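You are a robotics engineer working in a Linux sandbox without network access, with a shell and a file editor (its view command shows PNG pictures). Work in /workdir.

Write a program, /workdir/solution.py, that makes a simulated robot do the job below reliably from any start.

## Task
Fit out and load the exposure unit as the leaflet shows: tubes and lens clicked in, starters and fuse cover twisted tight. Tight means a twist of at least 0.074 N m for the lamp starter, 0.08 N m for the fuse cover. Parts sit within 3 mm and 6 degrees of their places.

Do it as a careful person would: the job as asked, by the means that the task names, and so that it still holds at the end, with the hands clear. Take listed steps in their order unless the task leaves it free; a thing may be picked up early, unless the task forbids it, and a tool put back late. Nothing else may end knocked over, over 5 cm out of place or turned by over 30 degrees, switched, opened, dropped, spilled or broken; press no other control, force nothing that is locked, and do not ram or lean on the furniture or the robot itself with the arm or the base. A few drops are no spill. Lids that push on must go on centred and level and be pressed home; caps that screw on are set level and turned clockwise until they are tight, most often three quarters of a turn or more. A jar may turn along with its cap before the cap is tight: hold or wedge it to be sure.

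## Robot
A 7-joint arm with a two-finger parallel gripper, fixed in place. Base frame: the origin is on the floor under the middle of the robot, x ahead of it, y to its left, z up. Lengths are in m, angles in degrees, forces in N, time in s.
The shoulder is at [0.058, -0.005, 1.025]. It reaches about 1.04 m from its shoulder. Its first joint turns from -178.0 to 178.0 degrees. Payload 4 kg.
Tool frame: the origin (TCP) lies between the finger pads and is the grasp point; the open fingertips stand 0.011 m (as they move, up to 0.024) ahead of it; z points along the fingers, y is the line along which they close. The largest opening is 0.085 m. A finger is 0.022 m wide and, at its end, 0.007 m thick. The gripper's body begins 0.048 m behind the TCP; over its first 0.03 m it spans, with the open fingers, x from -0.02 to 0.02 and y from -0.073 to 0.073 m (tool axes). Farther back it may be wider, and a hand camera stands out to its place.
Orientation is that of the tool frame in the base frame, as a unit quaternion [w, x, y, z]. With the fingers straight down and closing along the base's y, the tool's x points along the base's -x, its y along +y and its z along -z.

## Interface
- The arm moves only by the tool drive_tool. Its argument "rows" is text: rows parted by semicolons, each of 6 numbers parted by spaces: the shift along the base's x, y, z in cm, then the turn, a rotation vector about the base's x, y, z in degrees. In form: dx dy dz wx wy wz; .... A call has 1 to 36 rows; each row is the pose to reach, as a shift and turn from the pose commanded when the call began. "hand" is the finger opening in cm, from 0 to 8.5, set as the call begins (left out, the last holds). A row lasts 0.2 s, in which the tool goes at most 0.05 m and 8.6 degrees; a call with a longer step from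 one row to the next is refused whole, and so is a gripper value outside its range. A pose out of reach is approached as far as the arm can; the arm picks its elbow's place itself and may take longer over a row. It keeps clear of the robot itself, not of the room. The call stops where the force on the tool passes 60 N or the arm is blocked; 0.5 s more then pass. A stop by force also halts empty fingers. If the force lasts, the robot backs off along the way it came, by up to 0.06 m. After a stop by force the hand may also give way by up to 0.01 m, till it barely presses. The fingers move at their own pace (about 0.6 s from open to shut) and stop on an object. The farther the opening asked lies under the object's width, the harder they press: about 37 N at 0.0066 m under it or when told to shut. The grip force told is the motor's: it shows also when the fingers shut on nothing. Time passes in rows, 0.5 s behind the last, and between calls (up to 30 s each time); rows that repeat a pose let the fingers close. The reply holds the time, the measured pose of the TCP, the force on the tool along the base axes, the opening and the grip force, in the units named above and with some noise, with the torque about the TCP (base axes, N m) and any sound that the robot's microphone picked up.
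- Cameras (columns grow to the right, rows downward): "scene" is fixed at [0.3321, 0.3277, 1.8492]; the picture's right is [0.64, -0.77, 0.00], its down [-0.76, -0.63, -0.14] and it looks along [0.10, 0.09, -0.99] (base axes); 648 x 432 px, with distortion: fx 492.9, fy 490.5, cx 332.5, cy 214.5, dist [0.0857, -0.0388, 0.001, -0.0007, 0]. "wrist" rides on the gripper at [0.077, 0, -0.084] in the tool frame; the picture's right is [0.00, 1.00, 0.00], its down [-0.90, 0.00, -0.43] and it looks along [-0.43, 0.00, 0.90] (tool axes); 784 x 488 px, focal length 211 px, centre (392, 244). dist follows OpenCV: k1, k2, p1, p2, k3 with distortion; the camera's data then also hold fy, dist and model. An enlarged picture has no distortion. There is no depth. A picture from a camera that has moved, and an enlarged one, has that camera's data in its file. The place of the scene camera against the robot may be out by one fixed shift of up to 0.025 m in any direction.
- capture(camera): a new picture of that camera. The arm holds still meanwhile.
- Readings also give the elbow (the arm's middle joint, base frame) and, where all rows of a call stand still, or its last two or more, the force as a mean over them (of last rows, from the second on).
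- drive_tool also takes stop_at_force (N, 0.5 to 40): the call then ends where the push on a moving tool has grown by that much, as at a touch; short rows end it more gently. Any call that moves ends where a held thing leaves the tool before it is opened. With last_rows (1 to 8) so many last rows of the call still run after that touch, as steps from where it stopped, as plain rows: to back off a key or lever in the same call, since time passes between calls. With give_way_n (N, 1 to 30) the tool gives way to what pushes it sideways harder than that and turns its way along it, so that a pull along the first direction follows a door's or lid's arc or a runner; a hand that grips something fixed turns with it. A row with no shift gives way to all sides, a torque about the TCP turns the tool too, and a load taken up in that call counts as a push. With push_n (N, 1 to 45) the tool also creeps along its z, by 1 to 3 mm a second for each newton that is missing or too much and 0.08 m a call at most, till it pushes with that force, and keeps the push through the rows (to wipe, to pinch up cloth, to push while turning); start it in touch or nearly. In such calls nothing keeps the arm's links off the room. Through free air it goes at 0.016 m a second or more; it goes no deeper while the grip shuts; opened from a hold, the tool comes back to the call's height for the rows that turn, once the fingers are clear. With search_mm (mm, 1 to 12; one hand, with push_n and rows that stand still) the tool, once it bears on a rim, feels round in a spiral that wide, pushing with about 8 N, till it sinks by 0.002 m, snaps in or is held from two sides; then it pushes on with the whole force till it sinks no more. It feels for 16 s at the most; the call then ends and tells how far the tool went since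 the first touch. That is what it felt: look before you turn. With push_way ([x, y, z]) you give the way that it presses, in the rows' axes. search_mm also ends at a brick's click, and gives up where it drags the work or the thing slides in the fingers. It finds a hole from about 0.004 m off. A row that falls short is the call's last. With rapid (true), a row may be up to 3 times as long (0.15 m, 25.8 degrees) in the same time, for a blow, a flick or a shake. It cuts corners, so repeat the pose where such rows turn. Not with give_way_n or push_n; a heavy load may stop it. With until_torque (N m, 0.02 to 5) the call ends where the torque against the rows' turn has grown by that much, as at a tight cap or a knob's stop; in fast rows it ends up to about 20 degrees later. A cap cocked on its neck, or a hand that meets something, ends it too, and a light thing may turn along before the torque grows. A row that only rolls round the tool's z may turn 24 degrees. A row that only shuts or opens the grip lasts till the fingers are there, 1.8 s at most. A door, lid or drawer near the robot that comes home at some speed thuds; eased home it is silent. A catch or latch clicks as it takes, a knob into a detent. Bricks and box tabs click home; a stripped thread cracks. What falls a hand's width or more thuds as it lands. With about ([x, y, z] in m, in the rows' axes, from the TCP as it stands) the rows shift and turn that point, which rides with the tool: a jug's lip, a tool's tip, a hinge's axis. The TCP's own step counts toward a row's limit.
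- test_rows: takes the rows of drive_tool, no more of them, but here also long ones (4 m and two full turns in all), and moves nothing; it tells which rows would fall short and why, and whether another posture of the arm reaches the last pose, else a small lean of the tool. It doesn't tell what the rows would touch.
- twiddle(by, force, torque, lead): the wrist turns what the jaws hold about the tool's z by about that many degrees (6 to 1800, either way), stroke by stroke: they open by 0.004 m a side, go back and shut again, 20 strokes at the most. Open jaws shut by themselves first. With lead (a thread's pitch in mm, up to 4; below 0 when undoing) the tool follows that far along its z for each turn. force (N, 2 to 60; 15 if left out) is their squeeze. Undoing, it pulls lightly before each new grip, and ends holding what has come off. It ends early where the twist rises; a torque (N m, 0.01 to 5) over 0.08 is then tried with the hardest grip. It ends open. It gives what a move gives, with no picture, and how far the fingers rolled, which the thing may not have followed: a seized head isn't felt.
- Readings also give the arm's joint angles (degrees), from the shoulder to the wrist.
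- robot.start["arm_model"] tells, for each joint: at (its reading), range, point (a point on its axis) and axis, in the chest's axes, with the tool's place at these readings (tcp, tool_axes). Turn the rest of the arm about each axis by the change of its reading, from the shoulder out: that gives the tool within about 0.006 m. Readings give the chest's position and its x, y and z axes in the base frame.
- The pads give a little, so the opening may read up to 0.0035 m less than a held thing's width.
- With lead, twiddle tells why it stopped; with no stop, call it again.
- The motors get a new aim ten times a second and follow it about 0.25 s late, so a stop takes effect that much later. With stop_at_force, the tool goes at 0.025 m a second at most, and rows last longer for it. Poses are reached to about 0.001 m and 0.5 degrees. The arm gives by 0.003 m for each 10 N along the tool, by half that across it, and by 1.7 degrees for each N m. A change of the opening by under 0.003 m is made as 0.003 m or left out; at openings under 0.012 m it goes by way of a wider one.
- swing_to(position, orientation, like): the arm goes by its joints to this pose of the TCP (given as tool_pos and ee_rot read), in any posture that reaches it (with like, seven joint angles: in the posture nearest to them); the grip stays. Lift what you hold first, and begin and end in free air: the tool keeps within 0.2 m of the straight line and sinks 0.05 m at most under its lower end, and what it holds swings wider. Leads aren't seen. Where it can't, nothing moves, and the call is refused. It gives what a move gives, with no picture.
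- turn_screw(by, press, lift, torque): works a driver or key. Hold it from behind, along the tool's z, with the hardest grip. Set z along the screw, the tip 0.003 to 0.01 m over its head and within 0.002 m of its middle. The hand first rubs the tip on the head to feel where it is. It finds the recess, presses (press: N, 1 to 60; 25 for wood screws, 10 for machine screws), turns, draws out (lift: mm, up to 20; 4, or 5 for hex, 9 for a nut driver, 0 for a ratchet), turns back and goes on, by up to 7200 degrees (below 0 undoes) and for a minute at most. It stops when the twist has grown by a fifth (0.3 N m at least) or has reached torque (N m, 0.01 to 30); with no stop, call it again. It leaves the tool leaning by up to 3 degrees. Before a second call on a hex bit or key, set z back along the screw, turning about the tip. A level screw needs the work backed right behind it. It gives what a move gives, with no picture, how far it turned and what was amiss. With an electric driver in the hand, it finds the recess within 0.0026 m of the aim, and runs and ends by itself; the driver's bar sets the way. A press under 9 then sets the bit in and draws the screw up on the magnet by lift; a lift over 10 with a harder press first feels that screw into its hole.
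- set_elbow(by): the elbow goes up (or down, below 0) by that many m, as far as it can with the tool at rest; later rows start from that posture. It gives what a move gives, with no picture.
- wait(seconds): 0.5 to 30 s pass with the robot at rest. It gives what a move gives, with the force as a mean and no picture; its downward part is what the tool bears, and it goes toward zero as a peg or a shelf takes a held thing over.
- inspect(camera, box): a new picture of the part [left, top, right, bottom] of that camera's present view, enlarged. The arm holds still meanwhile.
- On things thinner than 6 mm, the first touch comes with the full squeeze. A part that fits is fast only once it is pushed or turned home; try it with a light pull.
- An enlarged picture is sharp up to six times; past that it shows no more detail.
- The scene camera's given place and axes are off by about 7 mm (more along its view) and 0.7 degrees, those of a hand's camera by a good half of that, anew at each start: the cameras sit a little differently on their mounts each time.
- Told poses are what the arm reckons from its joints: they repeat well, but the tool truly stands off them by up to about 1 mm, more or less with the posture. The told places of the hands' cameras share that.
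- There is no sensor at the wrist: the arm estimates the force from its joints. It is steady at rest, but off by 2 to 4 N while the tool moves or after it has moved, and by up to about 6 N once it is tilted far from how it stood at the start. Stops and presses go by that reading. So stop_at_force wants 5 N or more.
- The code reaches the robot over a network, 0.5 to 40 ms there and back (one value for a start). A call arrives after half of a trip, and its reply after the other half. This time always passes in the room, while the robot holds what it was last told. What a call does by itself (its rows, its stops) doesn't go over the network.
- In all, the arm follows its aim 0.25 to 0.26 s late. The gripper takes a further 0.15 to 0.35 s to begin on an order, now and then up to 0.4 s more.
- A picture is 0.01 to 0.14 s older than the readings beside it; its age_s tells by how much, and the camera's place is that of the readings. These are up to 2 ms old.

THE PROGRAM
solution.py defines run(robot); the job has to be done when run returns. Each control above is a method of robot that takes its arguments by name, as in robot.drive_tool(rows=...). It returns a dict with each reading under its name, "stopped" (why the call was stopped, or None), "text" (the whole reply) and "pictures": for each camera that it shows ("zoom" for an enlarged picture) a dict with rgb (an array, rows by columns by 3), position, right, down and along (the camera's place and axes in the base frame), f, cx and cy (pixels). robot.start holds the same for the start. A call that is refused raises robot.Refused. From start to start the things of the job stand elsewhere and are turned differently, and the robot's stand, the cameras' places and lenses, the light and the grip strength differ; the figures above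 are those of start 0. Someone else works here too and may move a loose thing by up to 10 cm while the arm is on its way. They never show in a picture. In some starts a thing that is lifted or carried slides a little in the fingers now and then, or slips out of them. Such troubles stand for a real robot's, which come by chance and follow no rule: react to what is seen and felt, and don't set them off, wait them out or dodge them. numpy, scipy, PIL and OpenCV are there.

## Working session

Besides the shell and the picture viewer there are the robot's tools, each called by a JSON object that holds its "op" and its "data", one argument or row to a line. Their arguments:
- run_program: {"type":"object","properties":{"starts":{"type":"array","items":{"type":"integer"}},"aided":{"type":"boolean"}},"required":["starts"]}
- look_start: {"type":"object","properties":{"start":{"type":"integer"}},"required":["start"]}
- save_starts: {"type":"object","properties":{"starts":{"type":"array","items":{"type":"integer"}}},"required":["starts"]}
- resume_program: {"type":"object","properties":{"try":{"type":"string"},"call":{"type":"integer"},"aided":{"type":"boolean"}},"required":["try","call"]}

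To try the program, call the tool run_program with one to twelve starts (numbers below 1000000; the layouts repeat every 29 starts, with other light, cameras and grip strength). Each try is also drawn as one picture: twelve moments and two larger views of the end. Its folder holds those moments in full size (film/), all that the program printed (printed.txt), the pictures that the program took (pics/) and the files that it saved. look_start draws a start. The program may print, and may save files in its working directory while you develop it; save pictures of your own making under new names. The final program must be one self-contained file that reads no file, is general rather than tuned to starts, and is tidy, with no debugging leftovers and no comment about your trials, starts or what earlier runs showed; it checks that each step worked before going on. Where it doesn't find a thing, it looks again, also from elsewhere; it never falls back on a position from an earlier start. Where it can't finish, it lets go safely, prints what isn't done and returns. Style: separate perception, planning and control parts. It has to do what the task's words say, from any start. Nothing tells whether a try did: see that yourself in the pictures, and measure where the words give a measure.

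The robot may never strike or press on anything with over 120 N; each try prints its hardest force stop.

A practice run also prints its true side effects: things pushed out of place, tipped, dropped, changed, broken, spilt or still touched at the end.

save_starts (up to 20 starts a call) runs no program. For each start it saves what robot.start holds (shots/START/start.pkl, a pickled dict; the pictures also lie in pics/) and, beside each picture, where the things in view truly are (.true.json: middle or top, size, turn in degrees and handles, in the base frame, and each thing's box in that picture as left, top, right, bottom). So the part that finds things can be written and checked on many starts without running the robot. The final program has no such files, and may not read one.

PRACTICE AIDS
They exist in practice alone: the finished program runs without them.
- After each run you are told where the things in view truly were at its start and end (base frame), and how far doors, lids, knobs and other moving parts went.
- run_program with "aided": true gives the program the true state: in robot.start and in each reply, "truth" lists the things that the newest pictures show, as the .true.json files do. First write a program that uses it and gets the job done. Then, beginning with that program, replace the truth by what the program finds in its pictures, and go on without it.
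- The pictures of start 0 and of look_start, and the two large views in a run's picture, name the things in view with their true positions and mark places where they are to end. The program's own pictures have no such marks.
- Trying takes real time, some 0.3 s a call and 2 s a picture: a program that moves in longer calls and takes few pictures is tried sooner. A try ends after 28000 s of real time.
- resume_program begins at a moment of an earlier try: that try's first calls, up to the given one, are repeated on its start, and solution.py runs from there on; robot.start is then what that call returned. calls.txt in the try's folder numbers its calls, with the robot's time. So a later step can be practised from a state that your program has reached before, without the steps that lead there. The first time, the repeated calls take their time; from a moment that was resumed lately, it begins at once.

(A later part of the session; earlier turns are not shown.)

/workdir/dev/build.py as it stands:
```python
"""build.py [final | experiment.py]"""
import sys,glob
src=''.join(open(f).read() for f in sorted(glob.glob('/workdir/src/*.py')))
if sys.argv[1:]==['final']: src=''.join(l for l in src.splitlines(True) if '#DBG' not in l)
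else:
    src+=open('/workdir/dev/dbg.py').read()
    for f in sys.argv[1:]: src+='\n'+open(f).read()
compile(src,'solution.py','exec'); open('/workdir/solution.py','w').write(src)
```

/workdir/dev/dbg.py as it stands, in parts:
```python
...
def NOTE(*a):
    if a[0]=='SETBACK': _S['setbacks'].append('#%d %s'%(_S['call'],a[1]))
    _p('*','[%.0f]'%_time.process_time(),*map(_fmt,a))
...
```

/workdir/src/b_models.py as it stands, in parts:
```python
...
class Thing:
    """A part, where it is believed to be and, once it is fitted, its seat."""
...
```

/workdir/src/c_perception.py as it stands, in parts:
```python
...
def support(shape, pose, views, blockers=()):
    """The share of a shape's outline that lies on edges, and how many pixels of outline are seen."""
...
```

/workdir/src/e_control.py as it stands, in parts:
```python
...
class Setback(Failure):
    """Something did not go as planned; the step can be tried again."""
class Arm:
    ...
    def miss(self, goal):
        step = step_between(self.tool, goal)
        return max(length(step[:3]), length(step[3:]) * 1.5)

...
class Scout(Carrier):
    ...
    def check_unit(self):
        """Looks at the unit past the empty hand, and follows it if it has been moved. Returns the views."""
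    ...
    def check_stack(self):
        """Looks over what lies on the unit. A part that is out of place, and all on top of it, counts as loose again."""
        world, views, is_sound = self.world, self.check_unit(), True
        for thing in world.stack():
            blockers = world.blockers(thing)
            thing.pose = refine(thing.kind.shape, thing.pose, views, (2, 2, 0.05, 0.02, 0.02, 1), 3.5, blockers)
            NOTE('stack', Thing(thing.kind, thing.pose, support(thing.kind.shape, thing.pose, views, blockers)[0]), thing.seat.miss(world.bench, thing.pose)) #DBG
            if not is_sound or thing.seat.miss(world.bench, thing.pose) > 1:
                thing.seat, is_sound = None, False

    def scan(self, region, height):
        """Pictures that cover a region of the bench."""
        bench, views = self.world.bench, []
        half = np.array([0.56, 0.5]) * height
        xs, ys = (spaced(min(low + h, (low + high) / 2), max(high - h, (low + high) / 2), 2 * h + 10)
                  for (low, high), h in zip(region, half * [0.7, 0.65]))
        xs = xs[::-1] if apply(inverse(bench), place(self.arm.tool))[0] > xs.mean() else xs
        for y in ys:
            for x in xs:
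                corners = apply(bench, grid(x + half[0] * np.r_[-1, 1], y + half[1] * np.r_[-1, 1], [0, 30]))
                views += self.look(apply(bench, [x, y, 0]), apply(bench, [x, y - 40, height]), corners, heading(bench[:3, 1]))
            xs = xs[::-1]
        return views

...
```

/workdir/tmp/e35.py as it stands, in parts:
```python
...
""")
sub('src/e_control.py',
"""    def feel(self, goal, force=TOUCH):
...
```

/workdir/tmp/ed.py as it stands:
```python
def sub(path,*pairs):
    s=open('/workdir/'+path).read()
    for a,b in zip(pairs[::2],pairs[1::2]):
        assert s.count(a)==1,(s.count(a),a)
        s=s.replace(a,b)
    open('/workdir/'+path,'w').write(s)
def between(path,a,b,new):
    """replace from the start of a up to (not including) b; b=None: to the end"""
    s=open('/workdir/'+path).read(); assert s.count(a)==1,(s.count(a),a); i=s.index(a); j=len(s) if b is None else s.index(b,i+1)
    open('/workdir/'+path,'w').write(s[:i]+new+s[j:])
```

{"op": "resume_program", "data": {
  "try": "021_start16",
  "call": 548,
  "aided": true
}}

```text
start 16: the program ran to its end; ended at 1222 s after 169 calls; force stops 0; side effects: none; picture: runs/023_start16/film.png
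truly, at the start (base frame, m): ring weight middle [0.104, 0.517, 0.76], turned 66.0 degrees; ring weight middle [0.035, 0.566, 0.76], turned 0.0 degrees; cartridge fuse middle [0.113, 0.686, 0.771], turned -114.0 degrees; glass top middle [0.257, 0.632, 0.768], turned -45.0 degrees; coated screen middle [0.687, 0.227, 0.765], turned -45.0 degrees; pressure pad middle [0.696, -0.019, 0.787], turned 168.0 degrees; lamp tube middle [0.305, 0.369, 0.764], turned -45.0 degrees; lamp tube middle [0.425, 0.249, 0.764], turned -45.0 degrees; lamp tube middle [0.272, 0.336, 0.764], turned -45.0 degrees; lamp tube middle [0.392, 0.215, 0.764], turned -45.0 degrees; lamp starter middle [0.503, 0.149, 0.763], turned 49.0 degrees; lamp starter middle [0.561, 0.14, 0.769], turned -45.0 degrees; lamp starter middle [0.515, 0.106, 0.763], turned 8.0 degrees; lamp starter middle [0.424, 0.115, 0.75], turned -136.0 degrees; fuse cover middle [0.194, 0.427, 0.767], turned -45.0 degrees; pilot lens middle [0.146, 0.472, 0.762], turned 125.0 degrees
truly, at the end (base frame, m): ring weight middle [0.429, 0.444, 0.842], turned -85.0 degrees; ring weight middle [0.429, 0.444, 0.858], turned 135.0 degrees; glass top middle [0.428, 0.445, 0.808], turned -45.0 degrees; coated screen middle [0.429, 0.444, 0.816], turned 45.0 degrees; pressure pad middle [0.429, 0.444, 0.843], turned -45.0 degrees; lamp starter middle [0.538, 0.369, 0.817], turned -70.0 degrees; lamp starter middle [0.609, 0.368, 0.817], turned -56.0 degrees; lamp starter middle [0.573, 0.333, 0.817], turned -20.0 degrees; lamp starter middle [0.574, 0.404, 0.817], turned -64.0 degrees; fuse cover middle [0.489, 0.312, 0.83], turned -137.0 degrees; pilot lens middle [0.505, 0.26, 0.81], turned 137.0 degrees; lamp case middle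 [0.464, 0.408, 0.788], turned -45.0 degrees; lamp board middle [0.432, 0.376, 0.753], turned -45.0 degrees; exposure leaflet middle [0.721, 0.527, 0.873], turned -38.0 degrees
fitted 16 calls 169 pics 56 cpu 12 |
```

```bash
cd /workdir; N=1 W=170 dev/L 023_start16 | grep -v -E "examined|stand-off|seat \["
```

```text
#5 * unit checked [0.96 1.32 -0.03] 0.80 1
#5 * stack <top [-0.5 0.2 56.6] ax 0.1/-0.1 s0.99 err [1.6 -0.1 -0.9] true tilt 0 yaw 0> 0.19
#5 * stack <screen [-2.6 3.3 64.] ax 0.1/-0.2 s0.93 err [1. 0.2 -1.5] true tilt 0 yaw 90> 2.02
#5 * stack <pad [-1. 1.2 91.4] ax 0.0/-0.2 s0.95 err [1.1 0.8 -1.1] true tilt 0 yaw 0> 0.75
#5 * stack <weight [-1.4 1.8 90.4] ax [0. 0. 1.] s0.89 err [1.4 0.8 -1.1] true tilt 0 yaw -104> 0.65
#5 * SEAT coated screen
#11 * move ring weight cost 0.6 tilt 0->0 goal [-257. -116. 8.] stage grip [0. 0. 16.7] q7 54->85
#18 * in hand [0.13 -0.3 0.09 0.1 -0.25 0.01] 0.97 <weight [-256.9 -116. 45.9] ax [0. -0. 1.] s1.00 err [1.3 0.4 -0.8] true tilt 0 yaw -129>
#20 * in hand [-0.24 0.12 -0.17 0. 0.08 -0.18] 0.97 <weight [-256.3 -115.8 21.8] ax [0. 0. 1.] s1.00 err [1.1 -0.1 -0.8] true tilt 0 yaw -129>
#31 * move ring weight cost 0.6 tilt 0->0 goal [-257. 2. 8.] stage grip [0. 0. 16.7] q7 -37->-88
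#38 * in hand [0.05 0.1 0.04 0.46 -0.16 0.07] 0.99 <weight [-255.7 1.4 46.9] ax [0.01 -0. 1.] s1.00 err [1. 1.1 -0.8] true tilt 0 yaw -133>
#40 * in hand [0.12 0.18 0.09 -0.15 0.1 0.37] 0.98 <weight [-256.2 2. 21.5] ax [-0. 0. 1.] s1.00 err [0.5 0.2 -1.2] true tilt 0 yaw -133>
#51 * move pressure pad cost 0.0 tilt 0->0 goal [368. -45. 37.] stage grip [0. 0. 28.5] q7 -96->-59
#58 * in hand [-0.14 0.08 0.06 -0. -0.02 -0.14] 0.74 <pad [367. -44.9 75.2] ax 0.4/-0.2 s1.00 err [1.1 -0.6 -2.1] true tilt 0 yaw 0>
#60 * in hand [-0.16 -0.54 0.73 0. -0. 0.04] 0.76 <pad [367.2 -45. 49.9] ax 0.3/-0.2 s1.00 err [0.7 -0.1 -2.4] true tilt 0 yaw 0>
#71 * move coated screen cost 2.9 tilt 0->0 goal [0. 0. 64.] seat grip [0. 71. 26.9] q7 0->1
#78 * in hand [0.11 0.03 -0.34 0.28 -0.14 0.13] 0.88 <screen [0.7 -0.2 117.4] ax 0.3/-0.1 s1.00 err [0.7 0.2 -2.1] true tilt 0 yaw 90>
#80 * in hand [-0.3 0.03 0.09 -0.07 0.07 -0.2] 0.88 <screen [0.4 -1.3 92.5] ax 0.1/0.4 s1.00 err [1.1 -0.2 -2.] true tilt 0 yaw 90>
#83 * felt -0.41 [-0.22 -0.04 -0.41 0.12 -0.05 0.05]
#86 * confirm <screen [0.2 0.3 63.9] ax 0.2/-0.2 s0.89 err [0.9 -0.1 -1.6] true tilt 0 yaw 90> 0.20
#90 * unit checked [0.27 0.02 -0.02] 0.82 1
#90 * stack <top [-0.4 0.2 56.6] ax 0.1/-0.1 s0.99 err [1.9 0. -0.9] true tilt 0 yaw 0> 0.14
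#90 * stack <screen [0.2 0.2 64.] ax 0.2/-0.2 s0.92 err [1.1 0. -1.6] true tilt 0 yaw 90> 0.20
#90 * SEAT pressure pad
#96 * move pressure pad cost 0.0 tilt 0->0 goal [0. 0. 91.] seat grip [0. 0. 28.5] q7 -59->-95
#103 * in hand [0.02 -0.06 0.06 0. -0. 0.07] 0.75 <pad [-0.2 -0.3 153.2] ax 0.4/-0.0 s1.00 err [1.3 0.3 -1.3] true tilt 0 yaw 0>
#105 * in hand [-0.16 -0.43 0.79 0. -0. 0.21] 0.65 <pad [-0.1 -0. 127.6] ax 0.4/-0.2 s1.00 err [1.5 0.6 -2.] true tilt 0 yaw 0>
#108 * felt -0.35 [0.26 0.33 -0.34 0.1 0.12 0.03]
#111 * confirm <pad [0.6 0.2 91.3] ax 0.2/0.1 s0.80 err [1.5 0.1 -1.2] true tilt 0 yaw 0> 0.30
#115 * unit checked [-0.09 0.13 -0.03] 0.87 1
#115 * stack <top [-0.4 0.1 56.6] ax 0.1/-0.0 s0.91 err [1.8 -0. -0.9] true tilt 0 yaw 0> 0.13
#115 * stack <screen [0.4 -0.1 64.] ax 0.2/-0.2 s0.92 err [1.2 -0.2 -1.6] true tilt 0 yaw 90> 0.20
#115 * stack <pad [0. 0.1 91.3] ax 0.2/0.0 s0.87 err [0.7 -0. -1.2] true tilt 0 yaw 0> 0.13
#115 * SEAT ring weight
#121 * move ring weight cost 0.6 tilt 0->0 goal [-0. 0. 90.] seat grip [0. 0. 16.7] q7 -49->69
#128 * in hand [-0.51 -0.14 -0.38 0.05 -0.57 -0.02] 0.83 <weight [1.3 -0.6 175.6] ax [-0.01 0. 1.] s1.00 err [1.2 0.1 -1.] true tilt 0 yaw -40>
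#130 * in hand [-0.05 0.1 -0.04 -0.11 0.06 0.01] 0.88 <weight [1.1 -0.1 150.1] ax [0. -0.01 1.] s1.00 err [1.7 -0.2 -0.4] true tilt 0 yaw -40>
#134 * felt 0.51 [0.17 -0.58 0.51 0.23 0.29 0.16]
#137 * confirm <weight [1.3 -0.3 90.4] ax [-0. 0. 1.] s0.93 err [1.3 0.3 -1.1] true tilt 0 yaw -40> 0.38
#142 * unit checked [0.26 0.32 -0.11] 0.79 1
#142 * stack <top [-0.6 -0.2 56.6] ax 0.1/0.0 s0.99 err [1.5 0.1 -0.9] true tilt 0 yaw 0> 0.22
#142 * stack <screen [0.5 -0.4 64.] ax 0.2/-0.0 s0.92 err [1.2 -0.1 -1.5] true tilt 0 yaw 90> 0.31
#142 * stack <pad [0.6 -0.3 91.3] ax 0.2/0.2 s0.87 err [1.2 -0. -1.2] true tilt 0 yaw 0> 0.31
#142 * stack <weight [1.3 0.4 90.4] ax [-0. 0. 1.] s0.94 err [1.2 1.4 -1.1] true tilt 0 yaw -40> 0.38
#142 * SEAT ring weight
#148 * move ring weight cost 0.7 tilt 0->0 goal [0. 0. 106.] seat grip [0. 0. 16.7] q7 -72->-95
#155 * in hand [0.06 0.29 0.05 0.04 -0.6 0.33] 0.95 <weight [-0.7 0.1 175.2] ax [0.01 -0. 1.] s1.00 err [1.3 0.4 -1.3] true tilt 1 yaw -180>
#157 * in hand [0.09 -0.3 0.06 0.1 0.12 0.02] 0.93 <weight [0.3 -0. 150.5] ax [-0. -0. 1.] s1.00 err [0.9 0.3 -1.] true tilt 0 yaw -180>
#160 * felt 0.58 [-0.46 0.25 0.58 -0.1 -0.26 0.]
#163 * confirm <weight [-0.3 0.4 106.3] ax [0. 0. 1.] s0.98 err [0.4 0.7 -1.2] true tilt 0 yaw -180> 0.14
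#167 * unit checked [0.02 -0.36 0.12] 0.91 1
#167 * stack <top [-0.4 0.1 56.7] ax 0.1/-0.0 s0.91 err [2. 0.2 -0.9] true tilt 0 yaw 0> 0.13
#167 * stack <screen [0.5 0. 64.] ax 0.2/-0.2 s0.88 err [1.4 0.1 -1.5] true tilt 0 yaw 90> 0.23
#167 * stack <pad [-0. 0.2 91.3] ax 0.2/0.0 s0.87 err [0.9 0.2 -1.2] true tilt 0 yaw 0> 0.13
#167 * stack <weight [0.9 0.8 90.4] ax [-0. 0. 1.] s0.77 err [1.8 0.9 -1.1] true tilt 0 yaw -40> 0.34
#167 * stack <weight [-0.2 0.9 106.3] ax [0. 0. 1.] s0.88 err [0.7 1. -1.2] true tilt 0 yaw -180> 0.26
```

```bash
cd /workdir/tmp; cat > e37.py <<'E'
from ed import *
between('src/e_control.py',"            NOTE('stack'","    def scan(self",'''            is_there = support(thing.kind.shape, thing.pose, views, blockers)[0] > 0.4
            NOTE('stack', Thing(thing.kind, thing.pose, support(thing.kind.shape, thing.pose, views, blockers)[0]), thing.seat.miss(world.bench, thing.pose)) #DBG
            if not (is_sound and is_there and thing.seat.miss(world.bench, thing.pose) < 1):
                thing.seat, is_sound = None, False

''')
sub('src/e_control.py',"""        world, views, is_sound = self.world, self.check_unit(), True
""","""        world, views, is_sound = self.world, self.check_unit(), True
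        if not views:
            raise Setback('the unit cannot be looked at')
""")
E
python e37.py; cd ..; python dev/build.py
```

```text
(no output)
```

{"op": "run_program", "data": {
  "starts": [13,17,9,10,15,18,20,22,24,26],
  "aided": true
}}

```text
start 13: the program ran to its end; ended at 1156 s after 661 calls; force stops 0; side effects: none; picture: runs/024_start13/film.png
truly, at the start (base frame, m): ring weight middle [0.301, 0.447, 0.76], turned 19.0 degrees; ring weight middle [0.228, 0.583, 0.76], turned -170.0 degrees; cartridge fuse middle [0.376, 0.448, 0.771], turned -82.0 degrees; glass top middle [0.434, 0.597, 0.768], turned -45.0 degrees; coated screen middle [0.907, 0.183, 0.765], turned -138.0 degrees; pressure pad middle [0.769, -0.006, 0.789], turned 134.0 degrees; lamp tube middle [0.482, 0.333, 0.764], turned -45.0 degrees; lamp tube middle [0.602, 0.213, 0.764], turned -45.0 degrees; lamp tube middle [0.449, 0.3, 0.764], turned -45.0 degrees; lamp tube middle [0.569, 0.18, 0.764], turned -45.0 degrees; lamp starter middle [0.778, 0.231, 0.762], turned 52.0 degrees; lamp starter middle [0.617, 0.048, 0.751], turned 4.0 degrees; lamp starter middle [0.704, 0.178, 0.763], turned 68.0 degrees; lamp starter middle [0.769, 0.142, 0.763], turned 33.0 degrees; fuse cover middle [0.389, 0.379, 0.767], turned -152.0 degrees; pilot lens middle [0.197, 0.527, 0.762], turned 130.0 degrees
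truly, at the end (base frame, m): ring weight middle [0.607, 0.41, 0.842], turned 47.0 degrees; ring weight middle [0.606, 0.41, 0.858], turned 162.0 degrees; glass top middle [0.606, 0.409, 0.808], turned -45.0 degrees; coated screen middle [0.606, 0.409, 0.816], turned -46.0 degrees; pressure pad middle [0.607, 0.409, 0.843], turned 135.0 degrees; lamp starter middle [0.751, 0.297, 0.817], turned 174.0 degrees; lamp starter middle [0.716, 0.333, 0.817], turned 30.0 degrees; lamp starter middle [0.786, 0.333, 0.817], turned -123.0 degrees; lamp starter middle [0.751, 0.368, 0.817], turned -157.0 degrees; fuse cover middle [0.666, 0.276, 0.83], turned -61.0 degrees; pilot lens middle [0.683, 0.224, 0.81], turned 91.0 degrees; lamp case middle [0.641, 0.372, 0.788], turned -45.0 degrees; lamp board middle [0.609, 0.34, 0.753], turned -45.0 degrees
fitted 16 calls 662 pics 189 cpu 57 |

start 17: the program ran to its end; ended at 1029 s after 600 calls; force stops 0; side effects: none; picture: runs/024_start17/film.png
truly, at the start (base frame, m): ring weight middle [0.561, 0.335, 0.76], turned -90.0 degrees; ring weight middle [0.557, 0.434, 0.76], turned -105.0 degrees; cartridge fuse middle [0.683, 0.196, 0.771], turned -97.0 degrees; glass top middle [0.729, 0.315, 0.768], turned -90.0 degrees; coated screen middle [0.746, -0.275, 0.765], turned -90.0 degrees; pressure pad middle [0.553, -0.452, 0.788], turned -115.0 degrees; lamp tube middle [0.577, 0.095, 0.764], turned -90.0 degrees; lamp tube middle [0.577, -0.075, 0.764], turned -90.0 degrees; lamp tube middle [0.53, 0.095, 0.764], turned -90.0 degrees; lamp tube middle [0.53, -0.075, 0.764], turned -90.0 degrees; lamp starter middle [0.482, -0.167, 0.751], turned -180.0 degrees; lamp starter middle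 [0.61, -0.233, 0.762], turned -91.0 degrees; lamp starter middle [0.541, -0.195, 0.769], turned -90.0 degrees; lamp starter middle [0.559, -0.288, 0.763], turned -167.0 degrees; fuse cover middle [0.557, 0.219, 0.767], turned -109.0 degrees; pilot lens middle [0.561, 0.272, 0.762], turned -90.0 degrees
truly, at the end (base frame, m): ring weight middle [0.716, 0.061, 0.858], turned -105.0 degrees; ring weight middle [0.717, 0.06, 0.842], turned 74.0 degrees; glass top middle [0.717, 0.062, 0.808], turned -90.0 degrees; coated screen middle [0.717, 0.061, 0.816], turned 0.0 degrees; pressure pad middle [0.717, 0.06, 0.843], turned -90.0 degrees; lamp starter middle [0.74, -0.12, 0.817], turned -148.0 degrees; lamp starter middle [0.79, -0.12, 0.817], turned 131.0 degrees; lamp starter middle [0.791, -0.07, 0.817], turned -154.0 degrees; lamp starter middle [0.741, -0.07, 0.817], turned -64.0 degrees; fuse cover middle [0.666, -0.075, 0.83], turned -104.0 degrees; pilot lens middle [0.64, -0.124, 0.81], turned -123.0 degrees; lamp case middle [0.716, 0.01, 0.788], turned -90.0 degrees; lamp board middle [0.671, 0.01, 0.753], turned -90.0 degrees; exposure leaflet middle [0.974, -0.078, 0.873], turned -87.0 degrees
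fitted 16 calls 601 pics 180 cpu 55 |

start 9: the program ran to its end; ended at 1103 s after 644 calls; force stops 0; side effects: none; picture: runs/024_start9/film.png
truly, at the start (base frame, m): ring weight middle [0.357, 0.158, 0.76], turned 0.0 degrees; ring weight middle [0.525, 0.304, 0.76], turned 2.0 degrees; cartridge fuse middle [0.415, 0.146, 0.771], turned -99.0 degrees; glass top middle [0.579, 0.165, 0.768], turned -90.0 degrees; coated screen middle [0.596, -0.425, 0.765], turned -90.0 degrees; pressure pad middle [0.405, -0.548, 0.789], turned -112.0 degrees; lamp tube middle [0.427, -0.055, 0.764], turned -90.0 degrees; lamp tube middle [0.427, -0.225, 0.764], turned -90.0 degrees; lamp tube middle [0.38, -0.055, 0.764], turned -90.0 degrees; lamp tube middle [0.38, -0.225, 0.764], turned -90.0 degrees; lamp starter middle [0.464, -0.325, 0.763], turned 17.0 degrees; lamp starter middle [0.328, -0.403, 0.75], turned 172.0 degrees; lamp starter middle [0.38, -0.355, 0.763], turned 140.0 degrees; lamp starter middle [0.545, -0.56, 0.763], turned -52.0 degrees; fuse cover middle [0.434, 0.247, 0.767], turned -120.0 degrees; pilot lens middle [0.441, 0.098, 0.762], turned -42.0 degrees
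truly, at the end (base frame, m): ring weight middle [0.568, -0.089, 0.858], turned -146.0 degrees; ring weight middle [0.568, -0.088, 0.842], turned 3.0 degrees; glass top middle [0.567, -0.089, 0.808], turned -90.0 degrees; coated screen middle [0.567, -0.089, 0.816], turned -90.0 degrees; pressure pad middle [0.568, -0.089, 0.843], turned -90.0 degrees; lamp starter middle [0.641, -0.27, 0.817], turned -147.0 degrees; lamp starter middle [0.641, -0.22, 0.817], turned -139.0 degrees; lamp starter middle [0.591, -0.22, 0.817], turned -137.0 degrees; fuse cover middle [0.516, -0.225, 0.83], turned 13.0 degrees; pilot lens middle [0.491, -0.274, 0.81], turned 54.0 degrees; lamp case middle [0.566, -0.14, 0.788], turned -90.0 degrees; lamp board middle [0.521, -0.14, 0.753], turned -90.0 degrees; exposure leaflet middle [0.84, -0.201, 0.873], turned -99.0 degrees
fitted 16 calls 645 pics 198 cpu 58 | #425 the fuse cover has moved

start 10: the program ran to its end; ended at 1115 s after 644 calls; force stops 0; side effects: none; picture: runs/024_start10/film.png
truly, at the start (base frame, m): ring weight middle [0.195, 0.386, 0.76], turned -45.0 degrees; ring weight middle [0.12, 0.413, 0.76], turned -40.0 degrees; cartridge fuse middle [0.305, 0.326, 0.771], turned -45.0 degrees; glass top middle [0.328, 0.491, 0.768], turned -45.0 degrees; coated screen middle [0.757, 0.086, 0.765], turned -45.0 degrees; pressure pad middle [0.742, -0.153, 0.789], turned -119.0 degrees; lamp tube middle [0.376, 0.227, 0.764], turned -45.0 degrees; lamp tube middle [0.496, 0.107, 0.764], turned -45.0 degrees; lamp tube middle [0.343, 0.194, 0.764], turned -45.0 degrees; lamp tube middle [0.463, 0.074, 0.764], turned -45.0 degrees; lamp starter middle [0.619, 0.063, 0.763], turned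 -34.0 degrees; lamp starter middle [0.632, -0.033, 0.763], turned 60.0 degrees; lamp starter middle [0.533, 0.001, 0.763], turned 43.0 degrees; lamp starter middle [0.566, -0.043, 0.763], turned 83.0 degrees; fuse cover middle [0.164, 0.46, 0.767], turned 155.0 degrees; pilot lens middle [0.24, 0.342, 0.762], turned -45.0 degrees
truly, at the end (base frame, m): ring weight middle [0.5, 0.303, 0.858], turned 45.0 degrees; ring weight middle [0.5, 0.303, 0.842], turned 46.0 degrees; glass top middle [0.5, 0.302, 0.808], turned -45.0 degrees; coated screen middle [0.499, 0.303, 0.816], turned -45.0 degrees; pressure pad middle [0.5, 0.302, 0.843], turned -135.0 degrees; lamp starter middle [0.644, 0.191, 0.817], turned -12.0 degrees; lamp starter middle [0.68, 0.227, 0.817], turned 107.0 degrees; lamp starter middle [0.645, 0.262, 0.817], turned 123.0 degrees; lamp starter middle [0.609, 0.227, 0.817], turned -77.0 degrees; fuse cover middle [0.56, 0.17, 0.83], turned -165.0 degrees; pilot lens middle [0.576, 0.118, 0.81], turned -52.0 degrees; lamp case middle [0.535, 0.266, 0.788], turned -45.0 degrees; lamp board middle [0.503, 0.234, 0.753], turned -45.0 degrees; exposure leaflet middle [0.748, 0.419, 0.873], turned -43.0 degrees
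fitted 16 calls 645 pics 189 cpu 59 |

start 15: the program ran to its end; ended at 514 s after 344 calls; force stops 0; side effects: ex starter2 is still touched; picture: runs/024_start15/film.png
truly, at the start (base frame, m): ring weight middle [-0.003, 0.563, 0.757], turned -106.0 degrees; ring weight middle [0.068, 0.654, 0.759], turned -100.0 degrees; cartridge fuse middle [0.202, 0.413, 0.771], turned -133.0 degrees; glass top middle [0.257, 0.632, 0.768], turned -45.0 degrees; coated screen middle [0.771, 0.255, 0.765], turned -32.0 degrees; pressure pad middle [0.722, 0.045, 0.789], turned -150.0 degrees; lamp tube middle [0.305, 0.369, 0.764], turned -45.0 degrees; lamp tube middle [0.425, 0.249, 0.764], turned -45.0 degrees; lamp tube middle [0.272, 0.336, 0.764], turned -45.0 degrees; lamp tube middle [0.392, 0.215, 0.764], turned -45.0 degrees; lamp starter middle [0.68, 0.143, 0.763], turned -24.0 degrees; lamp starter middle [0.496, 0.156, 0.763], turned 26.0 degrees; lamp starter middle [0.523, 0.121, 0.763], turned -10.0 degrees; lamp starter middle [0.583, 0.17, 0.763], turned 71.0 degrees; fuse cover middle [0.156, 0.429, 0.767], turned -175.0 degrees; pilot lens middle [0.1, 0.501, 0.762], turned -148.0 degrees
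truly, at the end (base frame, m): ring weight middle [-0.003, 0.562, 0.757], turned -106.0 degrees; ring weight middle [0.067, 0.654, 0.759], turned -99.0 degrees; cartridge fuse middle [0.202, 0.413, 0.771], turned -133.0 degrees; glass top middle [0.257, 0.632, 0.768], turned -45.0 degrees; coated screen middle [0.771, 0.255, 0.765], turned -32.0 degrees; pressure pad middle [0.722, 0.045, 0.789], turned -150.0 degrees; lamp tube middle [0.414, 0.429, 0.778], turned 135.0 degrees; lamp tube middle [0.442, 0.458, 0.778], turned 135.0 degrees; lamp tube middle [0.47, 0.486, 0.778], turned 135.0 degrees; lamp tube middle [0.386, 0.401, 0.778], turned 135.0 degrees; lamp starter middle [0.681, 0.143, 0.762], turned -24.0 degrees; lamp starter middle [0.498, 0.157, 0.762], turned 24.0 degrees; lamp starter middle [0.577, 0.283, 1.137], turned -104.0 degrees; lamp starter middle [0.584, 0.173, 0.763], turned 69.0 degrees; fuse cover middle [0.156, 0.429, 0.767], turned -175.0 degrees; pilot lens middle [0.1, 0.501, 0.762], turned -148.0 degrees
Stopped: the arm does not get there. Not fitted: lamp starter, lamp starter, lamp starter, lamp starter, fuse, pilot lens, fuse cover, glass top, coated screen, pressure pad, ring weight, ring weight
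fitted 4 calls 330 pics 66 cpu 33 | #210 the lamp starter has slid in the fingers; #215 the arm does not get there; #221 the arm does not get there; #228 the arm does not get there; #236 the arm does not get there; #244 the arm does not get there; #253 the arm does not get there; #262 the arm does not get there; #271 the arm does not get there; #279 the arm does not get there; #287 the arm does not get there; #296 the arm does not get there; #305 the arm does not get there

start 18: the program ran to its end; ended at 1049 s after 614 calls; force stops 0; side effects: none; picture: runs/024_start18/film.png
truly, at the start (base frame, m): ring weight middle [0.253, 0.451, 0.76], turned -159.0 degrees; ring weight middle [0.17, 0.534, 0.76], turned -107.0 degrees; cartridge fuse middle [0.25, 0.615, 0.771], turned 82.0 degrees; glass top middle [0.399, 0.561, 0.768], turned -45.0 degrees; coated screen middle [0.807, 0.163, 0.765], turned -142.0 degrees; pressure pad middle [0.797, -0.094, 0.789], turned -38.0 degrees; lamp tube middle [0.447, 0.298, 0.764], turned -45.0 degrees; lamp tube middle [0.567, 0.178, 0.764], turned -45.0 degrees; lamp tube middle [0.413, 0.265, 0.764], turned -45.0 degrees; lamp tube middle [0.534, 0.145, 0.764], turned -45.0 degrees; lamp starter middle [0.597, 0.055, 0.762], turned 130.0 degrees; lamp starter middle [0.73, 0.079, 0.762], turned 45.0 degrees; lamp starter middle [0.628, 0.084, 0.763], turned 19.0 degrees; lamp starter middle [0.682, 0.097, 0.763], turned 103.0 degrees; fuse cover middle [0.327, 0.32, 0.767], turned -35.0 degrees; pilot lens middle [0.335, 0.453, 0.762], turned 148.0 degrees
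truly, at the end (base frame, m): ring weight middle [0.57, 0.374, 0.858], turned -53.0 degrees; ring weight middle [0.571, 0.373, 0.842], turned 150.0 degrees; glass top middle [0.57, 0.373, 0.808], turned -45.0 degrees; coated screen middle [0.571, 0.374, 0.816], turned -45.0 degrees; pressure pad middle [0.571, 0.373, 0.843], turned -45.0 degrees; lamp starter middle [0.68, 0.298, 0.817], turned -35.0 degrees; lamp starter middle [0.716, 0.262, 0.817], turned 63.0 degrees; lamp starter middle [0.716, 0.333, 0.817], turned -57.0 degrees; lamp starter middle [0.751, 0.298, 0.817], turned -172.0 degrees; fuse cover middle [0.631, 0.241, 0.83], turned -45.0 degrees; pilot lens middle [0.648, 0.189, 0.81], turned 180.0 degrees; lamp case middle [0.606, 0.337, 0.788], turned -45.0 degrees; lamp board middle [0.574, 0.305, 0.753], turned -45.0 degrees; exposure leaflet middle [0.833, 0.474, 0.873], turned -51.0 degrees
fitted 16 calls 615 pics 183 cpu 52 |

start 20: the program ran to its end; ended at 1043 s after 609 calls; force stops 0; side effects: none; picture: runs/024_start20/film.png
truly, at the start (base frame, m): ring weight middle [0.195, 0.527, 0.76], turned -45.0 degrees; ring weight middle [0.075, 0.596, 0.757], turned -19.0 degrees; cartridge fuse middle [0.225, 0.444, 0.771], turned -30.0 degrees; glass top middle [0.328, 0.632, 0.768], turned -45.0 degrees; coated screen middle [0.757, 0.227, 0.765], turned -45.0 degrees; pressure pad middle [0.712, -0.011, 0.789], turned 60.0 degrees; lamp tube middle [0.376, 0.369, 0.764], turned -45.0 degrees; lamp tube middle [0.496, 0.249, 0.764], turned -45.0 degrees; lamp tube middle [0.343, 0.336, 0.764], turned -45.0 degrees; lamp tube middle [0.463, 0.215, 0.764], turned -45.0 degrees; lamp starter middle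 [0.814, 0.11, 0.762], turned -11.0 degrees; lamp starter middle [0.53, 0.128, 0.763], turned 3.0 degrees; lamp starter middle [0.58, 0.159, 0.763], turned -18.0 degrees; lamp starter middle [0.604, 0.091, 0.763], turned 122.0 degrees; fuse cover middle [0.18, 0.593, 0.767], turned 65.0 degrees; pilot lens middle [0.143, 0.563, 0.762], turned -175.0 degrees
truly, at the end (base frame, m): ring weight middle [0.5, 0.444, 0.842], turned 16.0 degrees; ring weight middle [0.5, 0.443, 0.858], turned 144.0 degrees; glass top middle [0.499, 0.444, 0.808], turned -45.0 degrees; coated screen middle [0.499, 0.444, 0.816], turned 45.0 degrees; pressure pad middle [0.5, 0.443, 0.843], turned 45.0 degrees; lamp starter middle [0.644, 0.403, 0.817], turned -44.0 degrees; lamp starter middle [0.644, 0.332, 0.817], turned 122.0 degrees; lamp starter middle [0.609, 0.368, 0.817], turned -119.0 degrees; lamp starter middle [0.68, 0.368, 0.817], turned -37.0 degrees; fuse cover middle [0.559, 0.311, 0.83], turned 135.0 degrees; pilot lens middle [0.576, 0.259, 0.81], turned -121.0 degrees; lamp case middle [0.535, 0.407, 0.788], turned -45.0 degrees; lamp board middle [0.503, 0.375, 0.753], turned -45.0 degrees; exposure leaflet middle [0.756, 0.587, 0.873], turned -50.0 degrees
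fitted 16 calls 610 pics 185 cpu 56 | #216 the lamp starter has moved

start 22: the program ran to its end; ended at 1289 s after 811 calls; force stops 0; side effects: none; picture: runs/024_start22/film.png
truly, at the start (base frame, m): ring weight middle [0.444, 0.283, 0.76], turned 164.0 degrees; ring weight middle [0.571, 0.372, 0.756], turned -132.0 degrees; cartridge fuse middle [0.506, 0.227, 0.771], turned -137.0 degrees; glass top middle [0.629, 0.215, 0.768], turned -90.0 degrees; coated screen middle [0.646, -0.375, 0.765], turned -90.0 degrees; pressure pad middle [0.45, -0.515, 0.789], turned -142.0 degrees; lamp tube middle [0.477, -0.005, 0.764], turned -90.0 degrees; lamp tube middle [0.477, -0.175, 0.764], turned -90.0 degrees; lamp tube middle [0.43, -0.005, 0.764], turned -90.0 degrees; lamp tube middle [0.43, -0.175, 0.764], turned -90.0 degrees; lamp starter middle [0.636, -0.492, 0.763], turned 57.0 degrees; lamp starter middle [0.539, -0.286, 0.763], turned -15.0 degrees; lamp starter middle [0.434, -0.324, 0.763], turned 33.0 degrees; lamp starter middle [0.512, -0.359, 0.763], turned -82.0 degrees; fuse cover middle [0.415, 0.101, 0.767], turned -164.0 degrees; pilot lens middle [0.421, 0.17, 0.762], turned 51.0 degrees
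truly, at the end (base frame, m): ring weight middle [0.617, -0.038, 0.842], turned 147.0 degrees; ring weight middle [0.617, -0.038, 0.858], turned -142.0 degrees; glass top middle [0.617, -0.038, 0.808], turned -90.0 degrees; coated screen middle [0.616, -0.039, 0.816], turned 0.0 degrees; pressure pad middle [0.617, -0.038, 0.843], turned 0.0 degrees; lamp starter middle [0.641, -0.22, 0.817], turned -72.0 degrees; lamp starter middle [0.641, -0.17, 0.817], turned 19.0 degrees; lamp starter middle [0.691, -0.22, 0.817], turned 67.0 degrees; lamp starter middle [0.691, -0.17, 0.817], turned -157.0 degrees; fuse cover middle [0.566, -0.175, 0.83], turned -151.0 degrees; pilot lens middle [0.541, -0.224, 0.81], turned -12.0 degrees; lamp case middle [0.616, -0.09, 0.788], turned -90.0 degrees; lamp board middle [0.571, -0.09, 0.753], turned -90.0 degrees; exposure leaflet middle [0.9, -0.163, 0.873], turned -88.0 degrees
fitted 16 calls 812 pics 254 cpu 76 | #171 the lamp starter has slid in the fingers; #446 the pilot lens has moved; #612 the part has slipped out of the fingers

start 24: the program ran to its end; ended at 1088 s after 647 calls; force stops 0; side effects: none; picture: runs/024_start24/film.png
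truly, at the start (base frame, m): ring weight middle [0.123, 0.647, 0.757], turned 135.0 degrees; ring weight middle [0.117, 0.48, 0.76], turned -151.0 degrees; cartridge fuse middle [0.042, 0.54, 0.771], turned -91.0 degrees; glass top middle [0.293, 0.597, 0.768], turned -45.0 degrees; coated screen middle [0.722, 0.192, 0.765], turned -45.0 degrees; pressure pad middle [0.693, -0.065, 0.789], turned 37.0 degrees; lamp tube middle [0.341, 0.333, 0.764], turned -45.0 degrees; lamp tube middle [0.461, 0.213, 0.764], turned -45.0 degrees; lamp tube middle [0.307, 0.3, 0.764], turned -45.0 degrees; lamp tube middle [0.428, 0.18, 0.764], turned -45.0 degrees; lamp starter middle [0.593, 0.058, 0.763], turned 18.0 degrees; lamp starter middle [0.606, 0.119, 0.763], turned 73.0 degrees; lamp starter middle [0.641, 0.078, 0.763], turned 49.0 degrees; lamp starter middle [0.585, -0.001, 0.763], turned 46.0 degrees; fuse cover middle [0.197, 0.505, 0.767], turned -1.0 degrees; pilot lens middle [0.247, 0.451, 0.762], turned -157.0 degrees
truly, at the end (base frame, m): ring weight middle [0.463, 0.41, 0.858], turned 164.0 degrees; ring weight middle [0.463, 0.409, 0.842], turned 90.0 degrees; glass top middle [0.464, 0.409, 0.808], turned -45.0 degrees; coated screen middle [0.464, 0.409, 0.816], turned 45.0 degrees; pressure pad middle [0.463, 0.409, 0.843], turned 45.0 degrees; lamp starter middle [0.609, 0.368, 0.817], turned -20.0 degrees; lamp starter middle [0.644, 0.333, 0.817], turned 175.0 degrees; lamp starter middle [0.609, 0.297, 0.817], turned -74.0 degrees; lamp starter middle [0.574, 0.333, 0.817], turned 118.0 degrees; fuse cover middle [0.524, 0.276, 0.83], turned 31.0 degrees; pilot lens middle [0.541, 0.224, 0.81], turned 139.0 degrees; lamp case middle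 [0.5, 0.372, 0.788], turned -45.0 degrees; lamp board middle [0.468, 0.34, 0.753], turned -45.0 degrees
fitted 16 calls 648 pics 192 cpu 61 |

start 26: the program ran to its end; ended at 1087 s after 646 calls; force stops 0; side effects: none; picture: runs/024_start26/film.png
truly, at the start (base frame, m): ring weight middle [0.1, 0.441, 0.76], turned -172.0 degrees; ring weight middle [0.155, 0.54, 0.756], turned 33.0 degrees; cartridge fuse middle [0.24, 0.409, 0.771], turned 48.0 degrees; glass top middle [0.328, 0.491, 0.768], turned -45.0 degrees; coated screen middle [0.757, 0.086, 0.765], turned -45.0 degrees; pressure pad middle [0.69, -0.133, 0.789], turned -136.0 degrees; lamp tube middle [0.376, 0.227, 0.764], turned -45.0 degrees; lamp tube middle [0.496, 0.107, 0.764], turned -45.0 degrees; lamp tube middle [0.343, 0.194, 0.764], turned -45.0 degrees; lamp tube middle [0.463, 0.074, 0.764], turned -45.0 degrees; lamp starter middle [0.542, -0.021, 0.762], turned 130.0 degrees; lamp starter middle [0.671, -0.009, 0.762], turned 111.0 degrees; lamp starter middle [0.597, -0.069, 0.763], turned 87.0 degrees; lamp starter middle [0.795, -0.058, 0.763], turned 46.0 degrees; fuse cover middle [0.192, 0.315, 0.767], turned -168.0 degrees; pilot lens middle [0.252, 0.361, 0.762], turned -139.0 degrees
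truly, at the end (base frame, m): ring weight middle [0.5, 0.303, 0.842], turned 159.0 degrees; ring weight middle [0.5, 0.302, 0.858], turned -53.0 degrees; glass top middle [0.499, 0.302, 0.808], turned -45.0 degrees; coated screen middle [0.499, 0.304, 0.816], turned -45.0 degrees; pressure pad middle [0.5, 0.303, 0.843], turned -135.0 degrees; lamp starter middle [0.645, 0.192, 0.817], turned -72.0 degrees; lamp starter middle [0.609, 0.227, 0.817], turned -175.0 degrees; lamp starter middle [0.68, 0.227, 0.817], turned -93.0 degrees; lamp starter middle [0.645, 0.262, 0.817], turned 78.0 degrees; fuse cover middle [0.56, 0.171, 0.83], turned -135.0 degrees; pilot lens middle [0.577, 0.118, 0.81], turned 98.0 degrees; lamp case middle [0.535, 0.266, 0.788], turned -45.0 degrees; lamp board middle [0.503, 0.234, 0.753], turned -45.0 degrees; exposure leaflet middle [0.681, 0.472, 0.873], turned -44.0 degrees
fitted 16 calls 647 pics 196 cpu 59 | #350 the lamp starter has moved
```

```bash
cd /workdir; W=250 dev/L 024_start15 188 232
```

```text
#188 t338 [410. -161.5 44.2] F [-0.3 -2.1 2.] T [0.22, -0.06, 0.11] w20.7 g38 [-10 50 -25 84 25 51 45]
#189 pic 59
* in hand [0.12 -0.16 0.11 0.04 -0.19 0.07] 0.95 <starter [414.2 -171.3 24.8] ax [0.4 -0.92 -0.] s1.00 err [0.3 -1.1 -0.2] true tilt 90 yaw -156>
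* seat [0. 0. 0.]
#190 t339 [410.2 -161.2 33.8] F [2.1 -1.5 1.4] T [0.08, 0.25, 0.13] w20.7 g38 [-10 51 -25 84 25 50 45]
#191 t340 [410.4 -160.7 30.7] F [-1.1 -1.5 2.7] T [0.21, -0.14, 0.21] w20.7 g38 [-10 51 -25 84 25 50 45] stopped in row 3: FORCE; the commanded pose now lies on the row's line, as far along as the tool got
#192 t341 [410.5 -160.7 30.7] F [0. -1.2 2.9] T [0.19, -0.02, 0.18] w20.7 g38 [-10 51 -25 84 25 50 45] stopped in row 2: FORCE; the commanded pose now lies on the row's line, as far along as the tool got
#193 t342 [410.5 -160.7 30.7] F [0.2 -1.3 2.6] T [0.2, -0.01, 0.18] w29.6 g0 [-10 51 -25 84 25 50 45]
#194 t344 [410.3 -161.3 76.] F [0.9 -0.7 0.9] T [-0.05, 0.09, 0.09] w29.6 g0 [-11 47 -26 82 23 55 46]
#195 t348 [343.7 -246.1 122.7] F [0.8 -1.8 2.] T [0.29, 0.28, 0.18] w85.2 g0 [-3 24 -9 115 10 30 -10]
#196 pic 60
#197 t350 [410.9 -247.1 123.8] F [-1.1 0.5 2.] T [-0.18, -0.09, -0.06] w85.2 g0 [-17 44 -15 79 0 72 9]
#198 pic 61
#199 t352 [341.7 -189. 129.7] F [-0.4 -2.7 1.7] T [0.27, -0.27, -0.12] w85.2 g0 [18 46 -2 75 20 80 -24]
#200 pic 62
* examined <starter [414.5 -170.5 11.3] ax [0.39 -0.92 -0.] s0.95 err [0.7 -0.3 0.3] true tilt 90 yaw -157> <starter [414.7 -171.1 10.5] ax [0.39 -0.92 -0.] s0.91 err [0.8 -0.9 -0.5] true tilt 90 yaw -157> <starter [414.7 -171.1 10.5] ax [0.39 -0.92 
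* move lamp starter cost 5.8 tilt 59->30 goal [181. 75. 65.] seat grip [15.9 0. 21.5] q7 -25->-81
#201 t361 [437.8 -226.4 49.1] F [-0.2 -0.6 2.2] T [-0.11, 0.26, -0.02] w45.2 g0 [-44 61 -17 95 -54 56 -35]
#202 pic 63
* stand-off [1.6 -0.66 0.65 -0.17 0.12 -8.15] 0.59
#203 t362 [429.2 -221.8 45.8] F [1.1 0.3 1.2] T [0.01, 0.28, 0.23] w45.2 g0 [-47 60 -21 104 -64 46 -28]
#204 t365 [421. -190.9 27.] F [-0.1 0. 1.5] T [-0.17, 0.29, 0.19] w45.2 g0 [-44 63 -22 103 -68 43 -26]
#205 t366 [421. -191. 27.] F [0.1 0. 1.8] T [-0.21, 0.3, 0.09] w21.6 g38 [-44 63 -22 103 -68 43 -26]
#206 t374 [169.5 64. 133.7] F [0.6 -0.6 2.2] T [0.05, 0.18, 0.38] w21.6 g38 [20 50 -45 85 -105 -58 87]
#207 pic 64
* in hand [-0.01 0.2 -0. -0.01 -2.11 0.47] 0.97 <starter [180.8 74.9 112.6] ax [0.03 0.03 1.] s1.00 err [1.5 -1.2 2.4] true tilt 4 yaw -125>
* unit [-0.65 0.07 0.04] 0.93
* seat [-0.6 0.2 -0.]
#208 t375 [168.5 63.5 108.2] F [1.5 -1.4 1.3] T [0.3, 0.38, 0.44] w21.6 g38 [22 51 -42 88 -100 -56 80]
#209 pic 65
* in hand [-2.36 0.11 1.02 -0.35 -7.1 -1.09] 0.83 <starter [179.5 73.7 85.5] ax [0.08 0.1 0.99] s1.00 err [0.3 -3.4 0.3] true tilt 5 yaw -125>
* seat [-0.59 -0.05 -0.]
* SETBACK the lamp starter has slid in the fingers
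#210 t378 [168.9 63.4 137.9] F [1.7 0.4 0.8] T [-0.19, 0.33, 0.06] w21.6 g38 [21 49 -44 87 -104 -57 84]
#211 t382 [233.5 31.9 127.7] F [0.7 0. 1.5] T [-0.07, 0.09, 0.16] w21.6 g38 [-12 85 -106 79 -94 -82 176] out of reach, approached as far as the arm can: row 16 (row 16: joint 7 at its end (1 is at the shoulder); short by 0.003 m and 3.0 degrees)
#212 t383 [234.4 30.9 195.2] F [-0.5 -1.2 0.5] T [0.11, 0.07, -0.01] w21.6 g38 [-8 84 -118 74 -90 -95 175] out of reach, approached as far as the arm can: row 4 (row 4: joint 7 at its end (1 is at the shoulder); short by 0.025 m and 1.0 degrees)
#213 t384 [234.2 30.9 195.1] F [-0.5 -1.2 0.6] T [0.1, 0.07, 0.0] w21.6 g38 [-8 84 -118 74 -90 -95 175] out of reach, approached as far as the arm can: row 1
#214 t385 [234.2 30.9 195.1] F [-0.5 -1.2 0.5] T [0.1, 0.06, -0.02] w21.6 g38 [-8 84 -118 74 -90 -95 175] out of reach, approached as far as the arm can: row 3 (row 3: joint 7 at its end (1 is at the shoulder); short by 0.015 m and 5.0 degrees)
* SETBACK the arm does not get there
#215 t388 [235.9 29.9 215.6] F [-0.5 -1.3 1.5] T [0.15, 0.1, -0.12] w21.6 g38 [-7 84 -122 72 -90 -98 175] out of reach, approached as far as the arm can: row 9 (row 9: joint 7 at its end (1 is at the shoulder); short by 0.005 m and 1.0 degrees)
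#216 t390 [234. 30.6 224.8] F [0.9 0.1 0.9] T [-0.05, 0.19, 0.04] w21.6 g38 [-6 83 -122 72 -90 -98 175]
#217 t392 [235.3 30. 223.9] F [0.9 0.6 0.2] T [-0.04, 0.3, 0.08] w21.6 g38 [-6 83 -123 72 -89 -99 175] out of reach, approached as far as the arm can: row 3 (row 3: joint 7 at its end (1 is at the shoulder); short by 0.017 m and 5.0 degrees)
#218 t392 [235.9 30.1 234.] F [-0.3 -0.9 -0.8] T [0.15, -0.05, 0.11] w21.6 g38 [-6 82 -123 71 -89 -100 176] out of reach, approached as far as the arm can: row 1 (row 1: joint 7 at its end (1 is at the shoulder); short by 0.012 m and 0.0 degrees)
#219 t393 [236. 30. 234.1] F [-0.2 -0.9 -0.8] T [0.15, -0.05, 0.12] w21.6 g38 [-6 82 -123 71 -89 -100 176] out of reach, approached as far as the arm can: row 1
#220 t394 [236. 30. 234.] F [-0.2 -0.9 -0.8] T [0.15, -0.05, 0.12] w21.6 g38 [-6 82 -123 71 -89 -100 176] out of reach, approached as far as the arm can: row 3 (row 3: joint 7 at its end (1 is at the shoulder); short by 0.019 m and 5.0 degrees)
* SETBACK the arm does not get there
#221 t396 [237.9 28.8 246.4] F [-0.8 -1.2 1.5] T [0.07, 0.02, 0.01] w21.6 g38 [-6 81 -124 69 -90 -101 176] out of reach, approached as far as the arm can: row 6 (row 6: joint 7 at its end (1 is at the shoulder); short by 0.005 m and 1.0 degrees)
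#222 t397 [237.7 28.6 256.7] F [0.4 -1.5 -0.4] T [0.12, 0.07, 0.05] w21.6 g38 [-6 80 -124 68 -90 -101 175] out of reach, approached as far as the arm can: row 5 (row 5: joint 7 at its end (1 is at the shoulder); short by 0.005 m and 1.0 degrees)
#223 t398 [237.1 28.6 257.6] F [0.9 -0.8 0.2] T [-0.06, 0.13, 0.03] w21.6 g38 [-5 80 -124 68 -90 -102 175] out of reach, approached as far as the arm can: row 2 (row 2: joint 7 at its end (1 is at the shoulder); short by 0.004 m and 1.0 degrees)
#224 t400 [238.8 27.4 254.5] F [0.4 -0.3 1.7] T [-0.07, 0.33, 0.11] w21.6 g38 [-6 80 -124 68 -90 -101 175] out of reach, approached as far as the arm can: row 3 (row 3: joint 7 at its end (1 is at the shoulder); short by 0.019 m and 5.0 degrees)
#225 t400 [238.6 27.1 262.8] F [0.9 -1.4 0.] T [0.27, 0.07, 0.12] w21.6 g37 [-5 80 -126 68 -89 -103 176] out of reach, approached as far as the arm can: row 1 (row 1: joint 7 at its end (1 is at the shoulder); short by 0.01 m and 0.0 degrees)
#226 t401 [238.7 27. 262.8] F [0.8 -1.5 0.] T [0.28, 0.05, 0.11] w21.6 g38 [-5 80 -126 68 -89 -103 176] out of reach, approached as far as the arm can: row 1
#227 t402 [238.7 27. 262.9] F [0.9 -1.4 0.] T [0.27, 0.06, 0.11] w21.6 g38 [-5 80 -126 68 -89 -103 176] out of reach, approached as far as the arm can: row 3 (row 3: joint 7 at its end (1 is at the shoulder); short by 0.022 m and 5.0 degrees)
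* SETBACK the arm does not get there
#228 t404 [240.7 26.2 272.5] F [1.9 -0.8 -0.7] T [0.3, 0.35, 0.02] w21.6 g37 [-5 79 -125 66 -91 -103 176] out of reach, approached as far as the arm can: row 5 (row 5: joint 7 at its end (1 is at the shoulder); short by 0.005 m and 1.0 degrees)
#229 t405 [240.2 26.3 279.3] F [0.6 0. 0.2] T [0.03, 0.16, -0.03] w21.6 g38 [-5 78 -127 65 -90 -104 175] out of reach, approached as far as the arm can: row 4 (row 4: joint 7 at its end (1 is at the shoulder); short by 0.005 m and 1.0 degrees)
#230 t406 [240.6 25.3 281.8] F [0.5 -0.1 0.5] T [0.06, 0.21, -0.07] w21.6 g38 [-4 79 -128 65 -89 -105 175] out of reach, approached as far as the arm can: row 2 (row 2: joint 7 at its end (1 is at the shoulder); short by 0.003 m and 1.0 degrees)
#231 t407 [240.7 25.2 283.2] F [1.4 0.2 0.3] T [0.05, 0.31, 0.01] w21.6 g38 [-4 78 -128 65 -89 -105 175] out of reach, approached as far as the arm can: row 2 (row 2: joint 7 at its end (1 is at the shoulder); short by 0.004 m and 1.0 degrees)
#232 t408 [241.1 24.1 280.8] F [-0.2 0.2 0.6] T [0.0, 0.15, 0.19] w21.6 g38 [-4 79 -128 66 -89 -105 175] out of reach, approached as far as the arm can: row 3 (row 3: joint 7 at its end (1 is at the shoulder); short by 0.022 m and 5.0 degrees)
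```

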